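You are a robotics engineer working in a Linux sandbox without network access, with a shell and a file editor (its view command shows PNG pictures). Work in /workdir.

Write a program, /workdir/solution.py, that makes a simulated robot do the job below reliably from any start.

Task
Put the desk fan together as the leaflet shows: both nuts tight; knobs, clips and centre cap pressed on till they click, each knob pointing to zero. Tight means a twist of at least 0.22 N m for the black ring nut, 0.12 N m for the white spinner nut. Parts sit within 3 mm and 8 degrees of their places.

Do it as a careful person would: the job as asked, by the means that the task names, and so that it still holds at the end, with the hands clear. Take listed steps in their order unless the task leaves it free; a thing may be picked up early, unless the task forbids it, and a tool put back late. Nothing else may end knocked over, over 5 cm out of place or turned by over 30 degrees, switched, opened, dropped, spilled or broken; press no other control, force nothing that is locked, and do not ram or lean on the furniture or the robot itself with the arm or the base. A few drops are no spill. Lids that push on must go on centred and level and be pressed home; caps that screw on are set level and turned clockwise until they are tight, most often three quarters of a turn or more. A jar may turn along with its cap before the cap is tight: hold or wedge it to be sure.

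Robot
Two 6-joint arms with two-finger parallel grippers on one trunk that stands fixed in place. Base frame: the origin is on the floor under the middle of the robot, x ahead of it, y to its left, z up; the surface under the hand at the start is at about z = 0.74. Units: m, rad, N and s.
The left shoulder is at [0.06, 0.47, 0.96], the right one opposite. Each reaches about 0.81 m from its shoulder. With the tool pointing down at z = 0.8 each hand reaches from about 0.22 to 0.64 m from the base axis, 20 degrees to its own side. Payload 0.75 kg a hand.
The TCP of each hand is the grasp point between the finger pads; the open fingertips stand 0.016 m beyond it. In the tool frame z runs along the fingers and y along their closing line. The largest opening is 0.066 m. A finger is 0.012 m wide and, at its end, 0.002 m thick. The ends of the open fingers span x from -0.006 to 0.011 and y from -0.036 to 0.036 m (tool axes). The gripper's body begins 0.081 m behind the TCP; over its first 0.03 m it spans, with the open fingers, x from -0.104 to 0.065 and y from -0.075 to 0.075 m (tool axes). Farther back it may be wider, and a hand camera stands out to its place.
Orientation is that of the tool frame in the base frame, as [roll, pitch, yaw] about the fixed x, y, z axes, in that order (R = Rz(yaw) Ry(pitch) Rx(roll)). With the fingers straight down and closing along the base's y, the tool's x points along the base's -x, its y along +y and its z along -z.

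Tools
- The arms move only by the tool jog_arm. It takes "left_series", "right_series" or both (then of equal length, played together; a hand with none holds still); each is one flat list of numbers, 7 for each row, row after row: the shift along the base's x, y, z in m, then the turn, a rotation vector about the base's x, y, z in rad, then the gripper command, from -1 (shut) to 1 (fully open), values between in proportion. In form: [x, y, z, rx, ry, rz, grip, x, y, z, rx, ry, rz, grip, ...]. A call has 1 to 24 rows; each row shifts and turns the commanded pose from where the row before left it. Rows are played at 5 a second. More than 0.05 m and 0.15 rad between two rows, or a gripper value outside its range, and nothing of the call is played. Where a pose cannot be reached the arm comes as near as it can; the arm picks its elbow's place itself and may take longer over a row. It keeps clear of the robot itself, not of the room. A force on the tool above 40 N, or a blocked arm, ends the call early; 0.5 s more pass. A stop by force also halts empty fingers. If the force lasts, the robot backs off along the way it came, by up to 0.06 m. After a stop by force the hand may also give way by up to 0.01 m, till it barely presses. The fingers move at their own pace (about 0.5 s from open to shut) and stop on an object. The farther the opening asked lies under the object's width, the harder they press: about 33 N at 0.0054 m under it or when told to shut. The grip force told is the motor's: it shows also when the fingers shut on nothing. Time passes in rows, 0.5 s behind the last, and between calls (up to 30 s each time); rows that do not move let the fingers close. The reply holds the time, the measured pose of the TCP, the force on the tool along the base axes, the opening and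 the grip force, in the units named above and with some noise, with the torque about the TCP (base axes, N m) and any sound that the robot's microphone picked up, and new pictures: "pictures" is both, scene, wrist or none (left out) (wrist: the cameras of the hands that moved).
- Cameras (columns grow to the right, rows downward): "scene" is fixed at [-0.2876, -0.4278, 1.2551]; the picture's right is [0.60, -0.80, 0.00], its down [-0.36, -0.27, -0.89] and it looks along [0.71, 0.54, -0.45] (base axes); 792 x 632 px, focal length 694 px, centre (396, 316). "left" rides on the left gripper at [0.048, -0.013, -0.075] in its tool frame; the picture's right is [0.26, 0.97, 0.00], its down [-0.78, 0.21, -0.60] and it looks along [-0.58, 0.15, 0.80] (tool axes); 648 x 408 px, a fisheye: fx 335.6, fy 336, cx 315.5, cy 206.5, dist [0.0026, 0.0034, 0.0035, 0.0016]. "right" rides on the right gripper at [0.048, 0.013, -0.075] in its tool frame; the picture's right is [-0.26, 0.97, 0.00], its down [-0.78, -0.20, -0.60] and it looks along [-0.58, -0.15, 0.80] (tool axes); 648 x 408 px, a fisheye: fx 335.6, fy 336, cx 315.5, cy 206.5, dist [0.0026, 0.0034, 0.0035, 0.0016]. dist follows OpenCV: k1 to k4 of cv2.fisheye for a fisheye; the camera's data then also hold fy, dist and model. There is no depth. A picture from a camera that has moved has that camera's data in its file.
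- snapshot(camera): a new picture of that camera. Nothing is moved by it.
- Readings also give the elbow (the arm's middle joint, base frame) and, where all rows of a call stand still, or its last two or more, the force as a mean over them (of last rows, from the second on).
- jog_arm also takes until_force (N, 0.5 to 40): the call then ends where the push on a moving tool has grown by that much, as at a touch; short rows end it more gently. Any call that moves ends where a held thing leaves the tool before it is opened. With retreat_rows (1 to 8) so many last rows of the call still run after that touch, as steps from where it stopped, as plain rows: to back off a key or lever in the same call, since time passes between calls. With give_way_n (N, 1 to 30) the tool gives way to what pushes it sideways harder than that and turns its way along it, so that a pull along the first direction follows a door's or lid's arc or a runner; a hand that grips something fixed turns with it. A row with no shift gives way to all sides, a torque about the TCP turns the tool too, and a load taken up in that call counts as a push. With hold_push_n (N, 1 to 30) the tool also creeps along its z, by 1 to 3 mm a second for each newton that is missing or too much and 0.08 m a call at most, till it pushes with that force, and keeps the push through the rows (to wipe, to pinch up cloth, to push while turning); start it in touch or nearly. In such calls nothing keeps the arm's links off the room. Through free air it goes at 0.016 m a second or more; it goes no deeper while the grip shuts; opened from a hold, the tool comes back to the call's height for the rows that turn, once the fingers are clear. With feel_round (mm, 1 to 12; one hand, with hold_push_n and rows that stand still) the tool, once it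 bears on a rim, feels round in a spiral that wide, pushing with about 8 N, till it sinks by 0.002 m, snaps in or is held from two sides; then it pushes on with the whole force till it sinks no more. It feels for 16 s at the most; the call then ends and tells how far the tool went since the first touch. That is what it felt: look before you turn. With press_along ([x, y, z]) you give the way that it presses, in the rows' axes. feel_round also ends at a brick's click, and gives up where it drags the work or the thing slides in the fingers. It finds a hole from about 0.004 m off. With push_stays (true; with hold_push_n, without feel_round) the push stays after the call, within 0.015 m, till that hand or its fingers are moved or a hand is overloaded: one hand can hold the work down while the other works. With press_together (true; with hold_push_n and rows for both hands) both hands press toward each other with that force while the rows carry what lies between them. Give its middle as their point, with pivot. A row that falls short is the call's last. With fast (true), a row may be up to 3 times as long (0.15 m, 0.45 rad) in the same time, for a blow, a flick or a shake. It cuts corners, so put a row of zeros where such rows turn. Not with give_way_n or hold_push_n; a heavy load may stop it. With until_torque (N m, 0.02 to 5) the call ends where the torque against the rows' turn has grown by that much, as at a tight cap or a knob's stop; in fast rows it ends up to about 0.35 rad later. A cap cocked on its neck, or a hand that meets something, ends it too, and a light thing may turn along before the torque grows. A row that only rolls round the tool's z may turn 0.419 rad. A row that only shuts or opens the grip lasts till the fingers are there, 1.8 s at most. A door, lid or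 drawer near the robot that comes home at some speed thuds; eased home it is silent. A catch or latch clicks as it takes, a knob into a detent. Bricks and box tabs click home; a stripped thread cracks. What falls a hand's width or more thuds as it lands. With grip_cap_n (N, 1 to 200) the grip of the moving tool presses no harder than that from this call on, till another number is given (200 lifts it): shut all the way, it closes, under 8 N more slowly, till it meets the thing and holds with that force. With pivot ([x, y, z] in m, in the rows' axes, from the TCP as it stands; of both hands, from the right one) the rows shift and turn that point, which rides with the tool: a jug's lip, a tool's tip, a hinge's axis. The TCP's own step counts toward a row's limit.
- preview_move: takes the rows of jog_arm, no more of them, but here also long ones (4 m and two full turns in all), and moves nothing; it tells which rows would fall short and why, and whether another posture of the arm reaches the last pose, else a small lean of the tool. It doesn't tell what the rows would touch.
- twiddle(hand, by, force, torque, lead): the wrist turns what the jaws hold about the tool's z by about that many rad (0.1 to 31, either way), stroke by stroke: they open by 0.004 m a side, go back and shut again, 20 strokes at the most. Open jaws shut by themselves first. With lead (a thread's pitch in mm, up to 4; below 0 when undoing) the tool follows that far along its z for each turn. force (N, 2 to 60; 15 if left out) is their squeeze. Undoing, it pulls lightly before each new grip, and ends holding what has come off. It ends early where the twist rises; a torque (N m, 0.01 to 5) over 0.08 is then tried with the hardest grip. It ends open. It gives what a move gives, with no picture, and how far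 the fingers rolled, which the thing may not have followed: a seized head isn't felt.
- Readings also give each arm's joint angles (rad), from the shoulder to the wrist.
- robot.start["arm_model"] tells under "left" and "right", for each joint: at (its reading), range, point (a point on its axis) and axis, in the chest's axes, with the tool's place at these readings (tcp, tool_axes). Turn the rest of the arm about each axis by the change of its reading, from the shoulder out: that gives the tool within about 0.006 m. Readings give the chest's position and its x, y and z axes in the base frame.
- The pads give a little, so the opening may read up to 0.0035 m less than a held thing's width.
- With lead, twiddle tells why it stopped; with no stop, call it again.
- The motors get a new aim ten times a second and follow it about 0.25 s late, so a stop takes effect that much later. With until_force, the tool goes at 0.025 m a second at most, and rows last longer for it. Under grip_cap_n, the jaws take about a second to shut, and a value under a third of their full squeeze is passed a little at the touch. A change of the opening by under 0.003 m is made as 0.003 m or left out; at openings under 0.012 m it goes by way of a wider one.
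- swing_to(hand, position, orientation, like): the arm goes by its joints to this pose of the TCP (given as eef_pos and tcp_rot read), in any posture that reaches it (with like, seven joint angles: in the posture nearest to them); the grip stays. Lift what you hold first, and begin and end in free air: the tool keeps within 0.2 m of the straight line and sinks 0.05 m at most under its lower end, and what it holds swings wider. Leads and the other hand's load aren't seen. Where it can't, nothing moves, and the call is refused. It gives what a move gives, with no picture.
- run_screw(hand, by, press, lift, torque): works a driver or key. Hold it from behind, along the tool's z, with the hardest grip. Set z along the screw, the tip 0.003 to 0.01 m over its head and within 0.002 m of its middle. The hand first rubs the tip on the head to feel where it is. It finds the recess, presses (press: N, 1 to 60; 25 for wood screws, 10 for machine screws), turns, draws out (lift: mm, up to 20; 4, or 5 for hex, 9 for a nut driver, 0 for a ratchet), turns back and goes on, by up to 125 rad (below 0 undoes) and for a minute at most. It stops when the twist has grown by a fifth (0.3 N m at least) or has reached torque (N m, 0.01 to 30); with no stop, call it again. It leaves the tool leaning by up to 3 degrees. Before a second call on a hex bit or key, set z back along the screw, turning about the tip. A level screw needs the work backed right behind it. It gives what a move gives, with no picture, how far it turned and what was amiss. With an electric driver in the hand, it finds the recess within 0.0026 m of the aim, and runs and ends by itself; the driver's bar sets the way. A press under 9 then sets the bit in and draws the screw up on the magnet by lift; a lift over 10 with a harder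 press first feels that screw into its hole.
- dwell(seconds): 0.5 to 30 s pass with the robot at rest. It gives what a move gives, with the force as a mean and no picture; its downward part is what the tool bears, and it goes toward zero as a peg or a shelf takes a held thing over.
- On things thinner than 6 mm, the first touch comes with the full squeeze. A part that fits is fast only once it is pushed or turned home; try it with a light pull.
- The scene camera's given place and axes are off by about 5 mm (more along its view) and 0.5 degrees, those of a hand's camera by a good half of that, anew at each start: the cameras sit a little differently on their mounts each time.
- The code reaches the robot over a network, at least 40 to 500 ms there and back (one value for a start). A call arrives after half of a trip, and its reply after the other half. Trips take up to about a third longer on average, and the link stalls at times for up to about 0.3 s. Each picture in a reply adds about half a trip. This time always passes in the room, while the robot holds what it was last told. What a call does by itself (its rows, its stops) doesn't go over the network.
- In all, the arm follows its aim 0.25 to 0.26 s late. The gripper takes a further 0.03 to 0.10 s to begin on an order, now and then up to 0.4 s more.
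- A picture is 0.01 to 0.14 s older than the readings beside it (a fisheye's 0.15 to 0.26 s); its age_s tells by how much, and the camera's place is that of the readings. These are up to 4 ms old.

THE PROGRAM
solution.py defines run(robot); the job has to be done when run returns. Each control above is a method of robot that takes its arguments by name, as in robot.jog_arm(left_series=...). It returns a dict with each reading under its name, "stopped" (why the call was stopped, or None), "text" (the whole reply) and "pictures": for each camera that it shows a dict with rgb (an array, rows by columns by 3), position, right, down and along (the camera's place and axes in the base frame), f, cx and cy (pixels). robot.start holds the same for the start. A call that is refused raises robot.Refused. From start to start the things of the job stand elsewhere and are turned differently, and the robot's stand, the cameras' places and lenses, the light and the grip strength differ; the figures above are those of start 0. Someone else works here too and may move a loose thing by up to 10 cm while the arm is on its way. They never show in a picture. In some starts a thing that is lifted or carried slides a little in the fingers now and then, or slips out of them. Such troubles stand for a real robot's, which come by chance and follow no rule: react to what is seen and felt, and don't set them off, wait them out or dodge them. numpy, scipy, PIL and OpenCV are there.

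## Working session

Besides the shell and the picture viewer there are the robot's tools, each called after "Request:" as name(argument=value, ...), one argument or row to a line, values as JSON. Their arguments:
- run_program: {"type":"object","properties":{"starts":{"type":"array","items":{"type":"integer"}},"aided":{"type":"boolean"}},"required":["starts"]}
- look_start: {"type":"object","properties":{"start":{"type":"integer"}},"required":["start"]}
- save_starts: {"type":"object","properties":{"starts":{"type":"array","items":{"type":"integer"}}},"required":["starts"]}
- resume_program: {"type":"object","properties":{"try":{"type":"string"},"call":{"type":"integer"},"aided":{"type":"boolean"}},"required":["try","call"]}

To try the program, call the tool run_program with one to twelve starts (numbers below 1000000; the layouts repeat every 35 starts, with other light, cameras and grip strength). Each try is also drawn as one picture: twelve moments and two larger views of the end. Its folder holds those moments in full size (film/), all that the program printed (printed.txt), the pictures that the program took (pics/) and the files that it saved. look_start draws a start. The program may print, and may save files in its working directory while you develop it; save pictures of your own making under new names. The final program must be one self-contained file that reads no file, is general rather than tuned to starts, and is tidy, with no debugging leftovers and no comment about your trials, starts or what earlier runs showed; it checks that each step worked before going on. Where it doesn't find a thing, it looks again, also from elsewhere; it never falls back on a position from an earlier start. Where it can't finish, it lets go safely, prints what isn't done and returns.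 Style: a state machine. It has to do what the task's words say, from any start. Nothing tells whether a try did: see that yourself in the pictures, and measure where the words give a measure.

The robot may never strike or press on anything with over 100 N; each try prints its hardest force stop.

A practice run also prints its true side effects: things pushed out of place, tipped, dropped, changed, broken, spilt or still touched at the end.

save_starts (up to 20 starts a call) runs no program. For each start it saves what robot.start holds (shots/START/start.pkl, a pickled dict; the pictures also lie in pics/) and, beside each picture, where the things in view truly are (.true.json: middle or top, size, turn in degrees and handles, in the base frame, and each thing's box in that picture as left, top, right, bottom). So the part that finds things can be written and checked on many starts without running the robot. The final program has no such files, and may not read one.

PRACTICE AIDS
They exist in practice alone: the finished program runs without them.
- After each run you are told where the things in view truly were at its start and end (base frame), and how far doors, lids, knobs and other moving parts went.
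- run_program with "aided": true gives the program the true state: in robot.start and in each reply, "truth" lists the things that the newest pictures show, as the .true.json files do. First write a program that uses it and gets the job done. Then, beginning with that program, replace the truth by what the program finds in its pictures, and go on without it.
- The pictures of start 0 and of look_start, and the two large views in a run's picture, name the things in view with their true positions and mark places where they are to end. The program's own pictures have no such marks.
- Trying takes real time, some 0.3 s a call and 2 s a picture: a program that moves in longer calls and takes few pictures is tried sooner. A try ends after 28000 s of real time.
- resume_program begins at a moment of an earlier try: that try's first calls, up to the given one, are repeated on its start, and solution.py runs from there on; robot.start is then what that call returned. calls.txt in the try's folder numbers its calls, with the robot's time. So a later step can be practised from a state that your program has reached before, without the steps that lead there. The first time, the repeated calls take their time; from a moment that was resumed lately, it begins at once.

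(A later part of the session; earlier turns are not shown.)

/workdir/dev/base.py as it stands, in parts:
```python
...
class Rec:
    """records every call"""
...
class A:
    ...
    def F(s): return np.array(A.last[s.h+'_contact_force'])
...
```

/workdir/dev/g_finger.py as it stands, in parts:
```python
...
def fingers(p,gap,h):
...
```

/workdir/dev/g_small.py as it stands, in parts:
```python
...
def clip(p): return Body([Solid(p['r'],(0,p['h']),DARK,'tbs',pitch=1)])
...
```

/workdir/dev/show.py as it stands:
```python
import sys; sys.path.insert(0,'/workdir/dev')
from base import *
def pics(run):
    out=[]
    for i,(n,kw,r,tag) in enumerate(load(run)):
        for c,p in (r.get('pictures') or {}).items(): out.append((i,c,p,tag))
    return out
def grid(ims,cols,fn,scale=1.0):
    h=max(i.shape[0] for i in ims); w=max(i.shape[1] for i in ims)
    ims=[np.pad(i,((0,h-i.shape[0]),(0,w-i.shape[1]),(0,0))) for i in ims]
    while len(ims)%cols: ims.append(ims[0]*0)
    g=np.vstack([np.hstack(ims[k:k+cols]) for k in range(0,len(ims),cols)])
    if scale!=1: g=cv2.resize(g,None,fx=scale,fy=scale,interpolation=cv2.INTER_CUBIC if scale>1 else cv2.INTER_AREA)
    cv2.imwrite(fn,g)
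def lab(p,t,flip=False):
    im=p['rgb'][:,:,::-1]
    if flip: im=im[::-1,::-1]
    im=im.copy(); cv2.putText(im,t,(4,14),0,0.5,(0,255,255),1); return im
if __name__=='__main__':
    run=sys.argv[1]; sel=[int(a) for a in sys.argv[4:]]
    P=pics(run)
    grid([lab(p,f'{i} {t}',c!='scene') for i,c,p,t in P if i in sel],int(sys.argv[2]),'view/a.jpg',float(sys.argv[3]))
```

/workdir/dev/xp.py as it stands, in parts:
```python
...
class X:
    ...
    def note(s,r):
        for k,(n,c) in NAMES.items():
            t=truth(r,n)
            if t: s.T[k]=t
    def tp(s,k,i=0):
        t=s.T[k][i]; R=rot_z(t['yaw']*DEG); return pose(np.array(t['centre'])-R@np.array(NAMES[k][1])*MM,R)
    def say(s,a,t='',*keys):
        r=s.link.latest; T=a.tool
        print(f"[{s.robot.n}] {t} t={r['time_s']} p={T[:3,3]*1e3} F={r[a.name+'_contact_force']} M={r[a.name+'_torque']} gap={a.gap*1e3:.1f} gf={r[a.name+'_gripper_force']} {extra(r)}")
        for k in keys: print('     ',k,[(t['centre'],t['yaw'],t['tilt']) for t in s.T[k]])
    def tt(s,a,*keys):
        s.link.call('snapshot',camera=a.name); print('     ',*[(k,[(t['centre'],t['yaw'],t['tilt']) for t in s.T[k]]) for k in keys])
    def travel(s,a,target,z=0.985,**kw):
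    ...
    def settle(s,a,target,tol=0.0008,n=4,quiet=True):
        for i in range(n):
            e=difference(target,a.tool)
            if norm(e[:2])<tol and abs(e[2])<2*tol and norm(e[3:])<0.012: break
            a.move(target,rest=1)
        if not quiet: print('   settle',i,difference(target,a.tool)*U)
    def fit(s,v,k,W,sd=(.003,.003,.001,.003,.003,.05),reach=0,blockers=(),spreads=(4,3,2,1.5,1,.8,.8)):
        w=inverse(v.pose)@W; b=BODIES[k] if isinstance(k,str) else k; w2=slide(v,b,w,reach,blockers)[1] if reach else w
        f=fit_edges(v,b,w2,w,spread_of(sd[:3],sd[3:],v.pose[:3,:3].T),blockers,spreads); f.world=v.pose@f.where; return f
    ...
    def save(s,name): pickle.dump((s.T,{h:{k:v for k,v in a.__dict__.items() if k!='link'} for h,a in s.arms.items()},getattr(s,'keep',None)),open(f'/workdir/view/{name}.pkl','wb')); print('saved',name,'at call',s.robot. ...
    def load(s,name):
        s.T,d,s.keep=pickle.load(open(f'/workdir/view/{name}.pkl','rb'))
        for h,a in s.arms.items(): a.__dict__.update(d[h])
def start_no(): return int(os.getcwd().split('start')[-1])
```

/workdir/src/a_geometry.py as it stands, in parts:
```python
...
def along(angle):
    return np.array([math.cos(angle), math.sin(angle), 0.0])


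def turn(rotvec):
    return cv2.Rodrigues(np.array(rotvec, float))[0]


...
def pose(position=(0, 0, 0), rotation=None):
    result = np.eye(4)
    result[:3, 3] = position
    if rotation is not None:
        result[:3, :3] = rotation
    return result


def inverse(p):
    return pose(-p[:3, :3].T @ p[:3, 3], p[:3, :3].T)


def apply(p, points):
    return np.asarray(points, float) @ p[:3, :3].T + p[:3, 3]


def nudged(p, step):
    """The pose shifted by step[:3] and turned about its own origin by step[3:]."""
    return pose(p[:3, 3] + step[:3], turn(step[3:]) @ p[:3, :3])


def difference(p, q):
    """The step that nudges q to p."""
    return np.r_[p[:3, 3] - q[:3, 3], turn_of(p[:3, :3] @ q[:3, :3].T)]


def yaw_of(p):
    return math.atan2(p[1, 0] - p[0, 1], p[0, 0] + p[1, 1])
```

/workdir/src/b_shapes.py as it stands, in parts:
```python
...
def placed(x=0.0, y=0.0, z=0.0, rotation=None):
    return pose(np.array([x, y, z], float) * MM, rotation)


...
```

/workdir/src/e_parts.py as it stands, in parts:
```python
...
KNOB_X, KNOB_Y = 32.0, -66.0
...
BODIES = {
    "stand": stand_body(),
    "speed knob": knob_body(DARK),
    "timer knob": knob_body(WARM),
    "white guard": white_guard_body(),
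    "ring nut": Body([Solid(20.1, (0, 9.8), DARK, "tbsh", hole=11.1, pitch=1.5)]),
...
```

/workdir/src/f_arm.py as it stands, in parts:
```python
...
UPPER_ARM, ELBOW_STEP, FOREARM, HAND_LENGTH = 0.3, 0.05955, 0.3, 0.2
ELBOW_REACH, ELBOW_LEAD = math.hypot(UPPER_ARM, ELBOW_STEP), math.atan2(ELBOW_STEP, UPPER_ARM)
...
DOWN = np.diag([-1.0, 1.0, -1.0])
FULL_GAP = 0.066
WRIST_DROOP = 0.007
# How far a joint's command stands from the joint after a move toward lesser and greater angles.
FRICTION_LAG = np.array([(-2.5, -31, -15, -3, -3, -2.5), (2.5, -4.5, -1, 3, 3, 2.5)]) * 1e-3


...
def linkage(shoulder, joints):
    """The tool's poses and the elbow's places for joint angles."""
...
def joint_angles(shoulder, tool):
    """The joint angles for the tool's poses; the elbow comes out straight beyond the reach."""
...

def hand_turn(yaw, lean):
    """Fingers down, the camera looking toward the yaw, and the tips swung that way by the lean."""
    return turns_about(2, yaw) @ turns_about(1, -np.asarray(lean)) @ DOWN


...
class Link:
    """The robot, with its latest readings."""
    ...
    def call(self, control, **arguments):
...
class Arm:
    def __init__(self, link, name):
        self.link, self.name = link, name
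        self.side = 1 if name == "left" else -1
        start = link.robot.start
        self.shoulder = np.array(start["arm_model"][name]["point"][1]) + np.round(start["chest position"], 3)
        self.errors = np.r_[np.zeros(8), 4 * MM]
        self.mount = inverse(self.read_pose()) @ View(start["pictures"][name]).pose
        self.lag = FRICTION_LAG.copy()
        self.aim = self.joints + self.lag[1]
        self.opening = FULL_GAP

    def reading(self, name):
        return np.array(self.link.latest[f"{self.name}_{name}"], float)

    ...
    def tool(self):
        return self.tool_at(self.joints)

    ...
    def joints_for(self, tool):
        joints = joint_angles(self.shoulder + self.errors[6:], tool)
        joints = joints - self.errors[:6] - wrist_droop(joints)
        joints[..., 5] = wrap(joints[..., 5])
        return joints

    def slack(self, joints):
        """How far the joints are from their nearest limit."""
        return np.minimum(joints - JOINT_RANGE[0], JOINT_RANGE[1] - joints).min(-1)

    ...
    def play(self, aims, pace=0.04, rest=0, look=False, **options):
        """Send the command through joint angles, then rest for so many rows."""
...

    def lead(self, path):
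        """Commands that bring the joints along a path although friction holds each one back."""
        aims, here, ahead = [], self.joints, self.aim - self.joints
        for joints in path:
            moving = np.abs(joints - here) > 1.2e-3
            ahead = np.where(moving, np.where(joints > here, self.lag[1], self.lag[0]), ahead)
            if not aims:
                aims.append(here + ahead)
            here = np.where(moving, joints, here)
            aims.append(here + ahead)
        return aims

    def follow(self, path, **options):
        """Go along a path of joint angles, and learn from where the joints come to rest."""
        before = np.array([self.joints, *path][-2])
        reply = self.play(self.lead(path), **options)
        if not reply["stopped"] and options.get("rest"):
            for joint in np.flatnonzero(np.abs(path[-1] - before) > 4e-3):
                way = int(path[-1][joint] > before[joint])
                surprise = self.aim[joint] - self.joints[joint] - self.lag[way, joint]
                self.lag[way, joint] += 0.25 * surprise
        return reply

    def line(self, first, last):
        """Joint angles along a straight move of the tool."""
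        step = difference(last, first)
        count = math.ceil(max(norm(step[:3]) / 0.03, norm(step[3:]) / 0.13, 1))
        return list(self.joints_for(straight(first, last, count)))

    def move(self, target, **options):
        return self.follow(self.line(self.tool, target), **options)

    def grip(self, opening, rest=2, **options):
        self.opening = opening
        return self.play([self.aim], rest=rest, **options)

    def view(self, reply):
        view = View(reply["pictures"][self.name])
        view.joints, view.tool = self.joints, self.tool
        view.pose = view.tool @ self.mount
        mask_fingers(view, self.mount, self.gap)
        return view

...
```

Request:
run_program(
  starts=[24,18],
  aided=true,
)

```text
start 24: the program ran to its end; ended at 199 s after 111 calls; force stops 0; side effects: none; picture: runs/010_start24/film.png
truly, at the start (base frame, m): desk fan stand middle [0.477, 0.057, 0.82], turned -90.0 degrees; small white guard middle [0.554, 0.227, 0.772], turned 176.0 degrees; hub spacer middle [0.297, 0.185, 0.752], turned -97.0 degrees; small orange propeller middle [0.341, 0.354, 0.758], turned 61.0 degrees; small teal guard middle [0.478, -0.245, 0.77], turned -6.0 degrees; black speed knob middle [0.59, -0.01, 0.756], turned -152.0 degrees; red timer knob middle [0.332, -0.313, 0.756], turned -63.0 degrees; black ring nut middle [0.563, 0.362, 0.753], turned -2.0 degrees; white spinner nut middle [0.472, 0.455, 0.752], turned 17.0 degrees; rim clip middle [0.298, -0.093, 0.754], turned 169.0 degrees; rim clip middle [0.333, 0.179, 0.754], turned -149.0 degrees; rim clip middle [0.342, -0.105, 0.754], turned -62.0 degrees; rim clip middle [0.298, -0.162, 0.754], turned -155.0 degrees; centre cap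 middle [0.329, -0.252, 0.755], turned 24.0 degrees; grey work board middle [0.444, 0.057, 0.744], turned -90.0 degrees
truly, at the end (base frame, m): desk fan stand middle [0.477, 0.057, 0.82], turned -90.0 degrees; small white guard middle [0.554, 0.227, 0.772], turned 176.0 degrees; hub spacer middle [0.297, 0.185, 0.752], turned -97.0 degrees; small orange propeller middle [0.341, 0.354, 0.758], turned 61.0 degrees; small teal guard middle [0.478, -0.245, 0.77], turned -6.0 degrees; black speed knob middle [0.59, -0.01, 0.756], turned -152.0 degrees; red timer knob middle [0.332, -0.313, 0.756], turned -63.0 degrees; black ring nut middle [0.563, 0.362, 0.753], turned -2.0 degrees; white spinner nut middle [0.472, 0.455, 0.752], turned 17.0 degrees; rim clip middle [0.298, -0.093, 0.754], turned 169.0 degrees; rim clip middle [0.333, 0.179, 0.754], turned -149.0 degrees; rim clip middle [0.342, -0.105, 0.754], turned -62.0 degrees; rim clip middle [0.298, -0.162, 0.754], turned -155.0 degrees; centre cap middle [0.329, -0.252, 0.755], turned 24.0 degrees; grey work board middle [0.444, 0.057, 0.744], turned -90.0 degrees; leaflet middle [0.786, -0.012, 0.873], turned -82.0 degrees
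creep [-0.13 -1.03  1.46  0.04 -0.43 -0.16]
creep [ 0.34  0.67 -1.78 -1.86  0.17  0.84]
creep [ 0.07  1.4  -2.97 -0.03  1.56  0.15]
creep [-0.41 -1.11  1.71  0.12 -0.57 -0.5 ]
creep [-0.16  1.07 -2.43  0.14  1.31 -0.45]
creep [-0.3   0.12 -0.88  1.3  -0.8  -0.71]

start 18: the program ran to its end; ended at 211 s after 111 calls; force stops 0; side effects: none; picture: runs/010_start18/film.png
truly, at the start (base frame, m): desk fan stand middle [0.559, -0.06, 0.82], turned 34.0 degrees; small white guard middle [0.527, 0.152, 0.772], turned -90.0 degrees; hub spacer middle [0.301, 0.313, 0.752], turned -94.0 degrees; small orange propeller middle [0.343, 0.162, 0.758], turned -15.0 degrees; small teal guard middle [0.527, -0.258, 0.77], turned -90.0 degrees; black speed knob middle [0.303, -0.211, 0.756], turned 136.0 degrees; red timer knob middle [0.289, -0.012, 0.756], turned -32.0 degrees; black ring nut middle [0.573, 0.265, 0.753], turned 2.0 degrees; white spinner nut middle [0.544, 0.331, 0.755], turned 61.0 degrees; rim clip middle [0.322, -0.114, 0.754], turned -98.0 degrees; rim clip middle [0.413, -0.252, 0.754], turned 75.0 degrees; rim clip middle [0.346, -0.177, 0.754], turned 84.0 degrees; rim clip middle [0.317, -0.395, 0.754], turned -91.0 degrees; centre cap middle [0.383, -0.36, 0.755], turned 107.0 degrees; grey work board middle [0.447, -0.053, 0.744], turned -90.0 degrees
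truly, at the end (base frame, m): desk fan stand middle [0.559, -0.06, 0.82], turned 34.0 degrees; small white guard middle [0.527, 0.152, 0.772], turned -90.0 degrees; hub spacer middle [0.301, 0.313, 0.752], turned -94.0 degrees; small orange propeller middle [0.343, 0.162, 0.758], turned -15.0 degrees; small teal guard middle [0.527, -0.258, 0.77], turned -90.0 degrees; black speed knob middle [0.303, -0.211, 0.756], turned 136.0 degrees; red timer knob middle [0.289, -0.012, 0.756], turned -32.0 degrees; black ring nut middle [0.573, 0.265, 0.753], turned 2.0 degrees; white spinner nut middle [0.544, 0.331, 0.755], turned 61.0 degrees; rim clip middle [0.322, -0.114, 0.754], turned -98.0 degrees; rim clip middle [0.413, -0.252, 0.754], turned 75.0 degrees; rim clip middle [0.346, -0.177, 0.754], turned 84.0 degrees; rim clip middle [0.317, -0.395, 0.754], turned -91.0 degrees; centre cap middle [0.383, -0.36, 0.755], turned 107.0 degrees; purple plug middle [0.543, 0.441, 0.746], turned 90.0 degrees; red plug middle [0.543, 0.483, 0.746], turned 90.0 degrees
creep [-0.32  1.22  0.58  1.13  0.27 -2.25]
creep [ 0.23  0.03 -0.31 -1.12 -2.17  2.74]
creep [-0.1   1.11 -2.39 -0.01  1.28 -0.03]
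creep [-0.62 -0.21  0.87  0.75  0.95  0.96]
creep [-0.26 -0.85  1.3   0.08 -0.38 -0.38]
creep [-0.03 -0.77  1.22 -1.   -2.18 -0.02]
```

```bash
cd /workdir/dev; cat > off2.py <<'E'
from xp import *
def series(run,h):
    R=load(run); sh=np.array([0.06,0.47*(1 if h=='left' else -1),0.96]); r=R[0][2]
    rp=lambda r:pose(r[h+'_eef_pos'],Rotation.from_euler('xyz',r[h+'_tcp_rot']).as_matrix())
    C=pose(rp(r)[:3,3],DOWN); out=[]; way=np.zeros(6)
    for i,(n,kw,r,t) in enumerate(R):
        if h+'_series' not in kw: continue
        rows=np.reshape(kw[h+'_series'],(-1,7)); cs=joint_angles(sh,C)
        for row in rows:
            c0=joint_angles(sh,C); C=nudged(C,row[:6]); d=joint_angles(sh,C)-c0; way=np.where(abs(d)>1e-3,np.sign(d),way)
        out.append((i,C,joint_angles(sh,rp(r)),way.copy(),len(rows),joint_angles(sh,C)-cs))
    return sh,out
def feats(q):
    s=q[1]+q[2]
    T,el=linkage(np.zeros(3),q); az=along(q[0]); hand=(T[:3,3]-T[:3,2]*0.12)@az; wr=(T[:3,3]-T[:3,2]*0.2)@az
    return wr, wr-el@az, hand-wr
for run in('010_start24','010_start18'):
    sh,O=series('../runs/'+run,'right'); W=np.array([o[3] for o in O]); long=np.array([o[4]>4 for o in O]); F=np.array([feats(o[2]) for o in O])
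    def E(x): return np.array([joint_angles(sh,pose(C[:3,3]+x[:3],C[:3,:3]@turn(x[3:6])))-q for i,C,q,w,_,_ in O])
    def design(j):
        w=W[:,j]
        if j in(1,2): f=F[:,j-1]; return np.c_[f,w,w*f]
        if j==4: return np.c_[F[:,2],w]
        return np.c_[w]
    def res(x,pr=False):
        e=E(x); out=[]
        for j in range(6):
            A_=design(j); c=np.linalg.lstsq(A_[~long],e[~long,j],rcond=None)[0]; r=e[:,j]-A_@c; out.append(r[~long])
            if pr: print(j,c*1e3,'sd small',r[~long].std()*1e3,'long: mean*w',(r*W[:,j])[long].mean()*1e3,'sd',r[long].std()*1e3)
        return np.concatenate(out)
    o=least_squares(res,np.zeros(6),x_scale=.01); print(run,o.x*1e3); res(o.x,True); print(F.min(0),F.max(0))
E
python off2.py
```

```text
010_start24 [-0.97 -0.44  6.99 -4.41 -0.33 -6.53]
0 [2.03] sd small 2.6015848418899017 long: mean*w -1.1718964400110783 sd 3.84430170427299
1 [-39.88  -3.35  38.89] sd small 3.553970691585029 long: mean*w 0.6902430347511015 sd 4.88030195310697
2 [-33.05  17.88 -37.33] sd small 4.390815127275871 long: mean*w 1.9359127748626184 sd 5.140746680130672
3 [2.69] sd small 2.4796039842246147 long: mean*w -1.0864065873160103 sd 2.686669024222569
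4 [116.18   3.51] sd small 3.4561333835452537 long: mean*w 1.410597254457142 sd 4.264514670632155
5 [2.77] sd small 3.8030107118891867 long: mean*w -0.8538193295554557 sd 4.427518163737927
[0.23 0.26 0.  ] [0.51 0.3  0.03]
010_start18 [ 0.38 -0.42  5.38  0.94 -2.7  -0.98]
0 [1.92] sd small 1.7565668287415792 long: mean*w -0.8844498026290396 sd 2.9958150729633855
1 [-38.22  -1.6   31.68] sd small 3.0268815143327368 long: mean*w -0.4821056125277457 sd 2.5947011281710157
2 [ -34.98   47.84 -145.73] sd small 4.5212173054337415 long: mean*w 0.8055678283172709 sd 3.8524977484069796
3 [3.27] sd small 2.7299759035698536 long: mean*w -0.98528496164748 sd 2.5708656778550782
4 [55.61  2.94] sd small 3.8208902946120857 long: mean*w 0.33468845695347493 sd 3.7131115840082956
5 [2.05] sd small 3.2169613235030226 long: mean*w -0.33255721488975776 sd 2.8003720546523208
[0.19 0.27 0.  ] [0.58 0.3  0.03]
```

```bash
cd /workdir; python - <<'E'
s=open('src/f_arm.py').read()
s=s.replace('''# How far a joint's command stands from the joint after a move toward lesser and greater angles.
FRICTION_LAG = np.array([(-2.5, -31, -15, -3, -3, -2.5), (2.5, -4.5, -1, 3, 3, 2.5)]) * 1e-3
''','')
s=s.replace('''def hand_turn(yaw, lean):''','''def friction_lag(joints):
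    """How far each joint's command stands from it after a move toward lesser and greater angles."""
    forearm = FOREARM * math.sin(joints[1] + joints[2])
    reach = ELBOW_REACH * math.sin(joints[1] + ELBOW_LEAD) + forearm
    sag = np.array([0, -39 * reach, -34 * forearm, 0, 0, 0])
    band = np.array([2, max(35 * reach - 2.5, 4), 7, 3, 3.2, 2.4])
    return (sag - band) * 1e-3, (sag + band) * 1e-3


def hand_turn(yaw, lean):''')
s=s.replace('''        self.lag = FRICTION_LAG.copy()
        self.aim = self.joints + self.lag[1]
''','''        self.aim = joint_angles(self.shoulder, pose(self.reading("eef_pos") + 7 * MM * UP, DOWN))
        self.ways = np.zeros(6)
''')
a=s.index('    def lead(self, path):'); b=s.index('    def line(self, first, last):')
s=s[:a]+'''    def lead(self, path):
        """Commands that bring the joints along a path although friction holds each one back, and
        the way that each joint goes last."""
        aims, here, ahead, ways = [], self.joints, self.aim - self.joints, np.zeros(6)
        for joints in path:
            moving = np.abs(joints - here) > 1.2e-3
            ways = np.where(moving, np.sign(joints - here), ways)
            if not aims:
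                aims.append(here + np.choose(ways.astype(int) + 1, np.insert(friction_lag(here), 1, ahead, 0)))
            here = np.where(moving, joints, here)
            aims.append(here + np.choose(ways.astype(int) + 1, np.insert(friction_lag(here), 1, ahead, 0)))
        return aims, ways

    def follow(self, path, free=True, **options):
        """Go along a path of joint angles.  Where the hand comes to rest in free air, that tells
        where its command truly stands."""
        aims, ways = self.lead(path)
        reply = self.play(aims, **options)
        if free and options.get("rest") and not reply["stopped"]:
            low, high = friction_lag(self.joints)
            ahead = self.aim - self.joints
            self.aim += 0.5 * (np.choose(ways.astype(int) + 1, [low, np.clip(ahead, low, high), high]) - ahead)
        return reply

'''+s[b:]
s=s.replace("        self.ways = np.zeros(6)\n","")
open('src/f_arm.py','w').write(s)
E
python - <<'E'
import re
s=open('/workdir/dev/xp.py').read()
s=s.replace('''        for h,a in s.arms.items(): a.__dict__.update(d[h])
''','''        for h,a in s.arms.items():
            a.__dict__.update(d[h])
            if resync: a.aim=a.joints+np.mean(friction_lag(a.joints),0)
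        s.note(s.robot.start)
''').replace("def load(s,name):","def load(s,name,resync=False):")
s=s.replace('''def start_no()''','''    def fingers(s,a): return ()
    def hover(s,a,G,h): return pose([0,0,h])@G
    def pick(s,a,k,W,G,opening,h=0.035,blockers=(),sd=(.004,.004,.001,.003,.003,.1),lift=0.03):
        """G: tool pose in the part frame"""
        a.opening=opening
        v=a.view(s.travel(a,pose([0,0,h])@W@G,look=True)); f=s.fit(v,k,W,sd,reach=20,blockers=blockers)
        print('  refit',k,difference(f.world,W)*U,round(f.support,2),f.count); W=f.world
        s.settle(a,pose([0,0,0.012])@W@G,quiet=False); a.move(W@G,rest=1,pace=0.012); s.settle(a,W@G,n=2,quiet=False)
        before=inverse(a.tool)@W
        v=a.view(a.grip(0,rest=3,look=True)); s.say(a,'shut')
        v=a.view(a.move(pose([0,0,lift])@a.tool,rest=2,look=True,pace=0.02))
        f=s.fit(v,k,a.tool@before,(.002,.002,.002,.03,.03,.05)); held=inverse(a.tool)@f.world
        print('  inhand',difference(held,before)*U,round(f.support,2),f.count,'held',held[:3,3]*1e3)
        return held
def start_no()''')
open('/workdir/dev/xp.py','w').write(s)
E
cat > solution.py <<'E'
import sys; sys.path.insert(0,'/workdir/dev')
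from xp import *
def run(robot):
    x=X(robot); x.load('cal24',True); a=x.arms['right']; a.opening=FULL_GAP; x.arms['left'].opening=FULL_GAP
    x.link.call('snapshot',camera='scene')
    S=x.tp('stand'); S[2,3]=0.748; K=x.tp('timer knob'); K[2,3]=0.748
    seat=S@placed(KNOB_X,KNOB_Y,22); print(S[:3,3],yaw_of(S)/DEG,yaw_of(K)/DEG,seat[:3,3])
    best=[]
    for yaw in np.arange(-180,180,10)*DEG:
        for lean in (0,10,20):
            G=pose([0,0,0.010])@pose(rotation=hand_turn(yaw,lean*DEG))@pose([0,0,-0.011]); T=seat@G
            sl=min(a.slack(a.joints_for(P@G)) for P in(seat,K)); 
            # clearance of the body from the motor
            pts=apply(inverse(T),apply(S,np.array([(0,0,z) for z in np.arange(.09,.15,.01)])))
            d=np.linalg.norm(np.maximum(0,np.maximum(np.array([-.104,-.075,-.3])-pts,pts-np.array([.065,.075,-.081]))),axis=1).min()
            best.append((min(sl,0.3)+min(d,0.03)*10-lean*0.002,yaw,lean,G,sl,d))
    _,yaw,lean,G,sl,d=max(best,key=lambda b:b[0]); print(yaw/DEG,lean,sl,d)
    held=x.pick(a,'timer knob',K,G,0.045); x.tt(a,'timer knob')
    T=lambda h:pose([0,0,h])@seat@inverse(held)
    v=a.view(x.travel(a,T(0.025),look=True))
    f=x.fit(v,'stand',S,(.004,.004,.003,.01,.01,.03),reach=20,blockers=[(BODIES['timer knob'],inverse(a.mount)@held)]); print('stand',difference(f.world,S)*U,f.support,f.count)
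    S=f.world; seat=S@placed(KNOB_X,KNOB_Y,22)
    x.settle(a,T(0.012),quiet=False); x.tt(a,'timer knob','stand')
    x.keep=(S,held); x.save('k1')
    for h in np.arange(10,-8,-2):
        r=a.move(T(h*MM),rest=1,free=False,pace=0.005); x.say(a,f'h {h}'); print('    ',difference(a.tool@held,seat)*U)
    x.tt(a,'timer knob','stand')
    a.grip(0.045,look=True); x.say(a,'open','timer knob','stand'); a.move(pose([0,0,0.03])@a.tool,rest=2,look=True); x.say(a,'up','timer knob','stand')
E
echo
```

```text
(no output)
```

Request:
resume_program(
  try="runs/009_start24",
  call=44,
  aided=true,
)

```text
start 24: the program crashed; ended at 100 s after 0 calls; force stops 0; side effects: none; picture: runs/011_start24/film.png
truly, at the start (base frame, m): desk fan stand middle [0.477, 0.057, 0.82], turned -90.0 degrees; small white guard middle [0.554, 0.227, 0.772], turned 176.0 degrees; hub spacer middle [0.297, 0.185, 0.752], turned -97.0 degrees; small orange propeller middle [0.341, 0.354, 0.758], turned 61.0 degrees; small teal guard middle [0.478, -0.245, 0.77], turned -6.0 degrees; black speed knob middle [0.59, -0.01, 0.756], turned -152.0 degrees; red timer knob middle [0.332, -0.313, 0.756], turned -63.0 degrees; black ring nut middle [0.563, 0.362, 0.753], turned -2.0 degrees; white spinner nut middle [0.472, 0.455, 0.752], turned 17.0 degrees; rim clip middle [0.298, -0.093, 0.754], turned 169.0 degrees; rim clip middle [0.333, 0.179, 0.754], turned -149.0 degrees; rim clip middle [0.342, -0.105, 0.754], turned -62.0 degrees; rim clip middle [0.298, -0.162, 0.754], turned -155.0 degrees; centre cap middle [0.329, -0.252, 0.755], turned 24.0 degrees; grey work board middle [0.444, 0.057, 0.744], turned -90.0 degrees
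truly, at the end (base frame, m): desk fan stand middle [0.338, 0.018, 0.82], turned -90.0 degrees; small white guard middle [0.554, 0.227, 0.772], turned 176.0 degrees; hub spacer middle [0.297, 0.184, 0.752], turned -97.0 degrees; small orange propeller middle [0.341, 0.354, 0.758], turned 61.0 degrees; small teal guard middle [0.478, -0.245, 0.77], turned -6.0 degrees; black speed knob middle [0.589, -0.011, 0.756], turned -152.0 degrees; red timer knob middle [0.331, -0.313, 0.756], turned -63.0 degrees; black ring nut middle [0.563, 0.362, 0.753], turned -2.0 degrees; white spinner nut middle [0.472, 0.455, 0.752], turned 16.0 degrees; rim clip middle [0.298, -0.094, 0.754], turned 169.0 degrees; rim clip middle [0.333, 0.179, 0.754], turned -149.0 degrees; rim clip middle [0.342, -0.105, 0.754], turned -62.0 degrees; rim clip middle [0.298, -0.163, 0.754], turned -155.0 degrees; centre cap middle [0.329, -0.252, 0.755], turned 24.0 degrees; purple plug middle [0.543, 0.541, 0.746], turned 90.0 degrees; red plug middle [0.543, 0.583, 0.746], turned 90.0 degrees
Traceback (most recent call last):
  File "solution.py", line 4, in run
    x=X(robot); x.load('cal24',True); a=x.arms['right']; a.opening=FULL_GAP; x.arms['left'].opening=FULL_GAP
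  File "/workdir/dev/xp.py", line 13, in __init__
    s.robot=Rec(robot); s.link=Link(s.robot); s.arms={h:Arm(s.link,h) for h in('left','right')}; s.T={}; s.note(robot.start)
                                                        ~~~^^^^^^^^^^
  File "/workdir/src/f_arm.py", line 105, in __init__
    self.mount = inverse(self.read_pose()) @ View(start["pictures"][name]).pose
                                                  ~~~~~~~~~~~~~~~~~^^^^^^
KeyError: 'left'
```

```bash
cd /workdir; python - <<'E'
s=open('/workdir/dev/xp.py').read()
s=s.replace("s.robot=Rec(robot); s.link=Link(s.robot);","""s.robot=Rec(robot)
        if len(robot.start.get('pictures') or {})<3:
            d=pickle.load(open(f'/workdir/shots/{start_no()%35}/start.pkl','rb')); d.pop('truth',None); robot.start=s.robot.start={**d,**robot.start,'pictures':d['pictures']}
        s.link=Link(s.robot);""")
open('/workdir/dev/xp.py','w').write(s)
E
sed -n 10,18p dev/xp.py
```

```text
U=np.array([1e3]*3+[57.3]*3)
class X:
    def __init__(s,robot):
        s.robot=Rec(robot)
        if len(robot.start.get('pictures') or {})<3:
            d=pickle.load(open(f'/workdir/shots/{start_no()%35}/start.pkl','rb')); d.pop('truth',None); robot.start=s.robot.start={**d,**robot.start,'pictures':d['pictures']}
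        s.link=Link(s.robot); s.arms={h:Arm(s.link,h) for h in('left','right')}; s.T={}; s.note(robot.start)
        call=s.link.call
        def c(control,**kw):
```

Request:
resume_program(
  try="runs/009_start24",
  call=44,
  aided=true,
)

```text
start 24: the program ran to its end; ended at 155 s after 28 calls; force stops 0; side effects: none; picture: runs/012_start24/film.png
truly, at the start (base frame, m): desk fan stand middle [0.477, 0.057, 0.82], turned -90.0 degrees; small white guard middle [0.554, 0.227, 0.772], turned 176.0 degrees; hub spacer middle [0.297, 0.185, 0.752], turned -97.0 degrees; small orange propeller middle [0.341, 0.354, 0.758], turned 61.0 degrees; small teal guard middle [0.478, -0.245, 0.77], turned -6.0 degrees; black speed knob middle [0.59, -0.01, 0.756], turned -152.0 degrees; red timer knob middle [0.332, -0.313, 0.756], turned -63.0 degrees; black ring nut middle [0.563, 0.362, 0.753], turned -2.0 degrees; white spinner nut middle [0.472, 0.455, 0.752], turned 17.0 degrees; rim clip middle [0.298, -0.093, 0.754], turned 169.0 degrees; rim clip middle [0.333, 0.179, 0.754], turned -149.0 degrees; rim clip middle [0.342, -0.105, 0.754], turned -62.0 degrees; rim clip middle [0.298, -0.162, 0.754], turned -155.0 degrees; centre cap middle [0.329, -0.252, 0.755], turned 24.0 degrees; grey work board middle [0.444, 0.057, 0.744], turned -90.0 degrees
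truly, at the end (base frame, m): desk fan stand middle [0.338, 0.019, 0.82], turned -90.0 degrees; small white guard middle [0.554, 0.227, 0.772], turned 176.0 degrees; hub spacer middle [0.297, 0.185, 0.752], turned -97.0 degrees; small orange propeller middle [0.341, 0.354, 0.758], turned 61.0 degrees; small teal guard middle [0.478, -0.245, 0.77], turned -6.0 degrees; black speed knob middle [0.589, -0.01, 0.756], turned -152.0 degrees; red timer knob middle [0.305, 0.004, 0.781], turned -45.0 degrees; black ring nut middle [0.563, 0.362, 0.753], turned -2.0 degrees; white spinner nut middle [0.472, 0.455, 0.752], turned 16.0 degrees; rim clip middle [0.298, -0.093, 0.754], turned 169.0 degrees; rim clip middle [0.333, 0.179, 0.754], turned -149.0 degrees; rim clip middle [0.342, -0.105, 0.754], turned -62.0 degrees; rim clip middle [0.298, -0.162, 0.754], turned -155.0 degrees; centre cap middle [0.329, -0.252, 0.755], turned 24.0 degrees; grey work board middle [0.444, 0.057, 0.744], turned -90.0 degrees; purple plug middle [0.543, 0.541, 0.746], turned 90.0 degrees
08619768 0.00815767664977296
  refit timer knob [-2.47 -0.51  1.2  -0.    0.01 -0.17] 0.87 106
   settle 3 [ 0.59  0.37  0.89  0.03 -0.11  0.06]
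   settle 1 [-0.41  0.16  0.05 -0.22  0.21 -0.05]
[9] shut t=116.6 p=[ 326.56 -314.76  770.12] F=[-0.8, -0.5, 0.1] M=[0.11, -0.15, -0.05] gap=25.1 gf=31.1 
  inhand [ 0.53  0.21  0.76 -0.56  0.54 -0.82] 0.83 76 held [ 0.33 -0.24 21.71]
      ('timer knob', [([0.329, -0.315, 0.785], -63.0, 1)])
stand [-0.84  1.16  0.53  0.1   0.17 -0.15] 0.8082567718923038 66
   settle 1 [ 0.17 -0.17  0.24 -0.03  0.05 -0.1 ]
      ('timer knob', [([0.295, -0.013, 0.79], -90.0, 1)]) ('stand', [([0.338, 0.018, 0.82], -90.0, 0)])
saved k1 at call 16
[17] h 10 t=136.4 p=[292.6  -14.97 801.87] F=[0.8, 3.0, 1.3] M=[-0.19, 0.07, -0.02] gap=25.1 gf=31.1 
     [-0.62 -1.79  9.49 -0.14  0.05  0.1 ]
[18] h 8 t=137.7 p=[294.5  -13.2  801.22] F=[-3.6, -5.7, 2.4] M=[-0.22, 0.02, 0.04] gap=25.1 gf=31.3 
     [ 1.34  0.1   8.85  0.18 -0.1  -0.13]
[19] h 6 t=139.1 p=[294.3  -12.71 800.12] F=[-4.0, -7.9, 4.3] M=[-0.21, 0.14, 0.02] gap=25.1 gf=31.3 
     [ 1.14  0.59  7.74  0.18 -0.11 -0.13]
[20] h 4 t=140.5 p=[294.41 -12.42 800.01] F=[-1.8, -4.4, 9.9] M=[0.08, -0.06, 0.0] gap=25.1 gf=31.5 
     [ 1.28  0.92  7.63  0.29 -0.18 -0.07]
[21] h 2 t=142.1 p=[294.51 -12.32 800.  ] F=[-0.5, -1.7, 12.8] M=[0.01, 0.01, -0.01] gap=25.1 gf=31.4 
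     [ 1.4   1.08  7.63  0.44 -0.24 -0.18]
[22] h 0 t=143.9 p=[294.5  -12.22 799.99] F=[-0.4, -2.2, 12.8] M=[-0.19, 0.11, -0.05] gap=25.1 gf=31.2 
     [ 1.37  1.22  7.62  0.54 -0.18 -0.01]
[23] h -2 t=145.7 p=[294.51 -12.22 799.98] F=[1.1, 0.3, 15.3] M=[-0.3, 0.11, 0.02] gap=25.1 gf=31.0 
     [ 1.45  1.3   7.61  0.77 -0.39 -0.01]
[24] h -4 t=147.9 p=[296.12 -10.35 799.84] F=[-6.2, -10.9, 12.1] M=[0.02, -0.09, -0.03] gap=25.1 gf=31.5 
     [ 3.21  3.19  7.47  0.82 -0.75 -0.01]
[25] h -6 t=149.9 p=[296.32 -10.05 799.72] F=[1.9, 1.3, 16.9] M=[-0.32, 0.07, 0.03] gap=25.1 gf=31.2 
     [ 3.38  3.59  7.36  1.09 -0.68 -0.23]
      ('timer knob', [([0.298, -0.01, 0.787], -91.0, 4)]) ('stand', [([0.338, 0.018, 0.82], -90.0, 0)])
[27] open t=153.1 p=[296.11 -10.74 799.94] F=[-1.5, -3.0, -0.6] M=[0.17, -0.04, -0.04] gap=44.8 gf=0.2 
      timer knob [([0.305, 0.004, 0.781], -45.0, 90)]
      stand [([0.338, 0.019, 0.82], -90.0, 0)]
[28] up t=155.1 p=[294.04 -11.54 830.  ] F=[-0.4, 0.5, -5.4] M=[0.15, -0.17, 0.03] gap=44.8 gf=0.0 
      timer knob [([0.305, 0.004, 0.781], -45.0, 90)]
      stand [([0.338, 0.019, 0.82], -90.0, 0)]
```

```bash
cd /workdir; head -5 runs/012_start24/printed.txt; python - <<'E'
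import sys; sys.path.insert(0,'dev')
from show import *
P=pics('runs/012_start24'); print([(i,c) for i,c,p,t in P])
E
python dev/show.py runs/012_start24 2 1.3 9 12 16 26
```

```text
[0.36 0.02 0.75] -90.0 -63.0 [ 0.29 -0.01  0.77]
-59.99999999999999 0 0.21898330708619768 0.00815767664977296
  refit timer knob [-2.47 -0.51  1.2  -0.    0.01 -0.17] 0.87 106
   settle 3 [ 0.59  0.37  0.89  0.03 -0.11  0.06]
   settle 1 [-0.41  0.16  0.05 -0.22  0.21 -0.05]
[(1, 'scene'), (3, 'right'), (9, 'right'), (10, 'right'), (11, 'right'), (14, 'right'), (16, 'right'), (26, 'right'), (27, 'right'), (28, 'right')]
```

View /workdir/view/a.jpg

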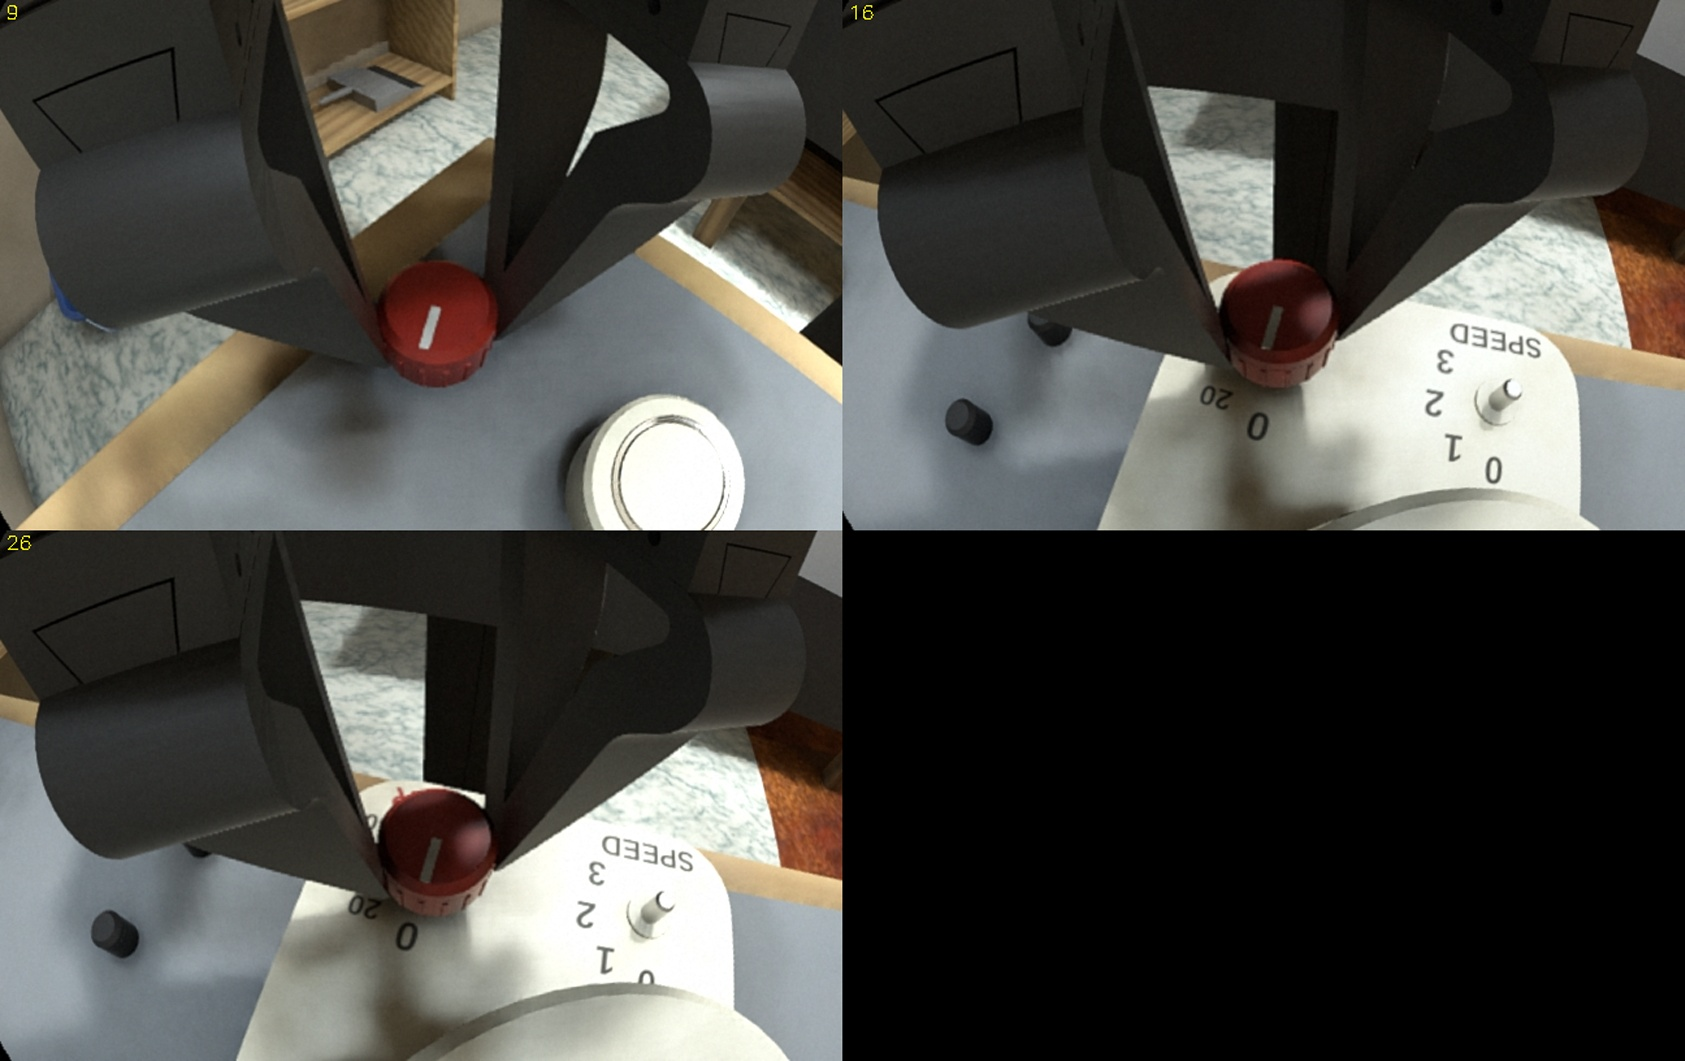

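```bash
cd /workdir; tail -30 runs/012_start24/calls.txt | cut -c1-100; cat > solution.py <<'E'
import sys; sys.path.insert(0,'/workdir/dev')
from xp import *
def run(robot):
    x=X(robot); x.load('k1'); a=x.arms['right']; S,held=x.keep; seat=S@placed(KNOB_X,KNOB_Y,22)
    T=lambda h:pose([0,0,h])@seat@inverse(held)
    a.move(pose([.001,.001,0])@T(.0095),rest=1); print(difference(a.tool@held,seat)*U)
    r=a.play([a.aim],rest=3,hold_push_n=15,feel_round=4); x.say(a,'feel'); print(difference(a.tool@held,seat)*U)
    x.tt(a,'timer knob','stand')
    r=a.play([a.aim],rest=10,hold_push_n=26); x.say(a,'push'); print(difference(a.tool@held,seat)*U)
    x.tt(a,'timer knob','stand')
    a.grip(0.045,look=True); x.say(a,'open','timer knob','stand'); a.aim=a.joints; a.move(pose([0,0,0.03])@a.tool,rest=2,look=True); x.say(a,'up','timer knob','stand')
E
```

```text
43 96.0 s jog_arm
44 100.0 s jog_arm
45 100.3 s snapshot
46 104.2 s jog_arm
47 107.6 s jog_arm
48 109.1 s jog_arm
49 110.5 s jog_arm
50 111.9 s jog_arm
51 113.4 s jog_arm
52 114.8 s jog_arm
53 116.6 s jog_arm
54 118.6 s jog_arm
55 119.0 s snapshot
56 123.8 s jog_arm
57 128.3 s jog_arm
58 132.9 s jog_arm
59 134.6 s jog_arm
60 134.8 s snapshot
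61 136.4 s jog_arm
62 137.7 s jog_arm
63 139.1 s jog_arm
64 140.5 s jog_arm
65 142.1 s jog_arm
66 143.9 s jog_arm
67 145.7 s jog_arm
68 147.9 s jog_arm
69 149.9 s jog_arm
70 150.1 s snapshot
71 153.1 s jog_arm
72 155.1 s jog_arm
```

Request:
resume_program(
  try="runs/012_start24",
  call=60,
  aided=true,
)

```text
start 24: the program ran to its end; ended at 158 s after 7 calls; force stops 0; side effects: none; picture: runs/013_start24/film.png
truly, at the start (base frame, m): desk fan stand middle [0.477, 0.057, 0.82], turned -90.0 degrees; small white guard middle [0.554, 0.227, 0.772], turned 176.0 degrees; hub spacer middle [0.297, 0.185, 0.752], turned -97.0 degrees; small orange propeller middle [0.341, 0.354, 0.758], turned 61.0 degrees; small teal guard middle [0.478, -0.245, 0.77], turned -6.0 degrees; black speed knob middle [0.59, -0.01, 0.756], turned -152.0 degrees; red timer knob middle [0.332, -0.313, 0.756], turned -63.0 degrees; black ring nut middle [0.563, 0.362, 0.753], turned -2.0 degrees; white spinner nut middle [0.472, 0.455, 0.752], turned 17.0 degrees; rim clip middle [0.298, -0.093, 0.754], turned 169.0 degrees; rim clip middle [0.333, 0.179, 0.754], turned -149.0 degrees; rim clip middle [0.342, -0.105, 0.754], turned -62.0 degrees; rim clip middle [0.298, -0.162, 0.754], turned -155.0 degrees; centre cap middle [0.329, -0.252, 0.755], turned 24.0 degrees; grey work board middle [0.444, 0.057, 0.744], turned -90.0 degrees
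truly, at the end (base frame, m): desk fan stand middle [0.338, 0.018, 0.82], turned -90.0 degrees; small white guard middle [0.554, 0.228, 0.772], turned 176.0 degrees; hub spacer middle [0.297, 0.185, 0.752], turned -97.0 degrees; small orange propeller middle [0.341, 0.354, 0.758], turned 61.0 degrees; small teal guard middle [0.478, -0.245, 0.77], turned -6.0 degrees; black speed knob middle [0.59, -0.01, 0.756], turned -152.0 degrees; red timer knob middle [0.294, -0.014, 0.778], turned -89.0 degrees; black ring nut middle [0.563, 0.362, 0.753], turned -2.0 degrees; white spinner nut middle [0.472, 0.456, 0.752], turned 16.0 degrees; rim clip middle [0.298, -0.093, 0.754], turned 169.0 degrees; rim clip middle [0.333, 0.179, 0.754], turned -149.0 degrees; rim clip middle [0.342, -0.105, 0.754], turned -62.0 degrees; rim clip middle [0.298, -0.162, 0.754], turned -155.0 degrees; centre cap middle [0.329, -0.252, 0.755], turned 24.0 degrees; grey work board middle [0.444, 0.057, 0.744], turned -90.0 degrees; purple plug middle [0.543, 0.541, 0.746], turned 90.0 degrees
[ 1.1  -1.05 10.38 -0.04  0.24  0.1 ]
[2] feel t=149.9 p=[293.17 -13.97 794.45] F=[-1.7, -4.6, 1.0] M=[0.23, -0.15, 0.01] gap=25.1 gf=30.5 the right tool went since the first touch: [-0.0017, -0.0007, -0.006] | stopped in row 4 (right hand): it sank and bears again, or is held from two sides; the commanded pose is now the measured one
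[ 0.21 -0.11  2.1   1.66 -0.65  0.01]
      ('timer knob', [([0.295, -0.014, 0.782], -90.0, 12)]) ('stand', [([0.338, 0.018, 0.82], -90.0, 0)])
[4] push t=153.3 p=[294.54 -12.37 786.1 ] F=[-10.5, -20.3, 28.2] M=[-0.54, 0.07, -0.05] gap=25.1 gf=30.7 
[ 1.66  1.59 -6.25  1.93 -0.83 -0.16]
      ('timer knob', [([0.294, -0.014, 0.778], -90.0, 4)]) ('stand', [([0.338, 0.018, 0.82], -90.0, 0)])
[6] open t=155.3 p=[290.54  -4.68 786.98] F=[-8.4, -11.8, 24.5] M=[-0.78, -0.17, -0.13] gap=45.6 gf=1.9 
      timer knob [([0.294, -0.014, 0.778], -92.0, 0)]
      stand [([0.338, 0.018, 0.82], -90.0, 0)]
[7] up t=157.3 p=[295.85  -6.83 804.23] F=[-0.5, 1.7, -5.1] M=[0.18, -0.06, -0.03] gap=44.8 gf=0.1 
      timer knob [([0.294, -0.014, 0.778], -89.0, 0)]
      stand [([0.338, 0.018, 0.82], -90.0, 0)]
```

```bash
cd /workdir; python - <<'E'
import sys; sys.path.insert(0,'dev')
from base import *
R=load('runs/013_start24')
print(R[2][2]['text']); print('----'); print(R[4][2]['text']); print([k for k in R[4][2]]); print([t for t in R[7][2]['truth'] if 'knob' in t['name']])
E
python dev/show.py runs/013_start24 2 1.2 3 5 6 7
```

```text
time_s: 149.9
left_eef_pos: [0.2735, 0.4166, 1.0299]
left_tcp_rot: [-3.089, 0.024, -3.1]
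left_contact_force: [0.9, 0.4, 0.2]
left_mean force: [0.98, -0.3, -0.06]
left_torque: [0.01, 0.06, -0.04]
left_finger_gap: 0.0657
left_gripper_force: 0.1
left_joint angles: [0.204, -0.482, 0.0, 2.133, 0.045, 1.456, 0.241]
left_elbow: [-0.0241, 0.4879, 1.2531]
right_eef_pos: [0.2913, -0.0105, 0.7945]
right_tcp_rot: [-3.096, -0.039, 0.466]
right_contact_force: [-1.7, -4.6, 1.0]
right_mean force: [0.58, -0.62, 10.44]
right_torque: [0.23, -0.15, 0.01]
right_finger_gap: 0.0251
right_gripper_force: 30.5
right_joint angles: [1.1, 0.726, 0.0, 1.374, 0.017, 0.984, -2.519]
right_elbow: [0.1711, -0.253, 1.1449]
right joints allow a turn about the tool's z of: [5.585, -0.524]
the right tool went since the first touch: [-0.0017, -0.0007, -0.006]
chest position: [-0.0001, 0.0001, 0.96]
chest axes: [[1.0, 0.0, 0.0], [0.0, 1.0, 0.0], [0.0, 0.0, 1.0]]
stopped in row 4 (right hand): it sank and bears again, or is held from two sides; the commanded pose is now the measured one
----
time_s: 153.3
left_eef_pos: [0.2735, 0.4166, 1.0299]
left_tcp_rot: [-3.089, 0.024, -3.1]
left_contact_force: [0.1, -0.4, 0.1]
left_mean force: [0.77, -0.28, 0.01]
left_torque: [0.03, -0.02, -0.01]
left_finger_gap: 0.0657
left_gripper_force: 0.1
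left_joint angles: [0.204, -0.482, 0.0, 2.133, 0.045, 1.456, 0.241]
left_elbow: [-0.025, 0.4879, 1.2531]
right_eef_pos: [0.2927, -0.0088, 0.7862]
right_tcp_rot: [-3.093, -0.044, 0.463]
right_contact_force: [-10.5, -20.3, 28.2]
right_mean force: [-7.73, -15.56, 21.03]
right_torque: [-0.54, 0.07, -0.05]
right_finger_gap: 0.0251
right_gripper_force: 30.7
right_joint angles: [1.098, 0.744, 0.0, 1.37, 0.016, 0.963, -2.515]
right_elbow: [0.1719, -0.25, 1.1399]
right joints allow a turn about the tool's z of: [5.585, -0.524]
chest position: [-0.0005, -0.0002, 0.96]
chest axes: [[1.0, 0.0, 0.0005], [0.0, 1.0, 0.0004], [-0.0005, -0.0004, 1.0]]
['stopped', 'text', 'time_s', 'left_eef_pos', 'left_tcp_rot', 'left_contact_force', 'left_mean force', 'left_torque', 'left_finger_gap', 'left_gripper_force', 'left_joint angles', 'left_elbow', 'right_eef_pos', 'right_tcp_rot', 'right_contact_force', 'right_mean force', 'right_torque', 'right_finger_gap', 'right_gripper_force', 'right_joint angles', 'right_elbow', "right joints allow a turn about the tool's z of", 'chest position', 'chest axes', 'truth', 'pictures', '_real']
[{'name': 'black speed knob', 'centre': [0.59, -0.01, 0.756], 'size': [0.026, 0.026, 0.016], 'yaw': -152.0, 'tilt': 0, 'foot_top_z': [0.748, 0.764]}, {'name': 'red timer knob', 'centre': [0.294, -0.014, 0.778], 'size': [0.026, 0.026, 0.016], 'yaw': -89.0, 'tilt': 0, 'foot_top_z': [0.77, 0.786]}]
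```

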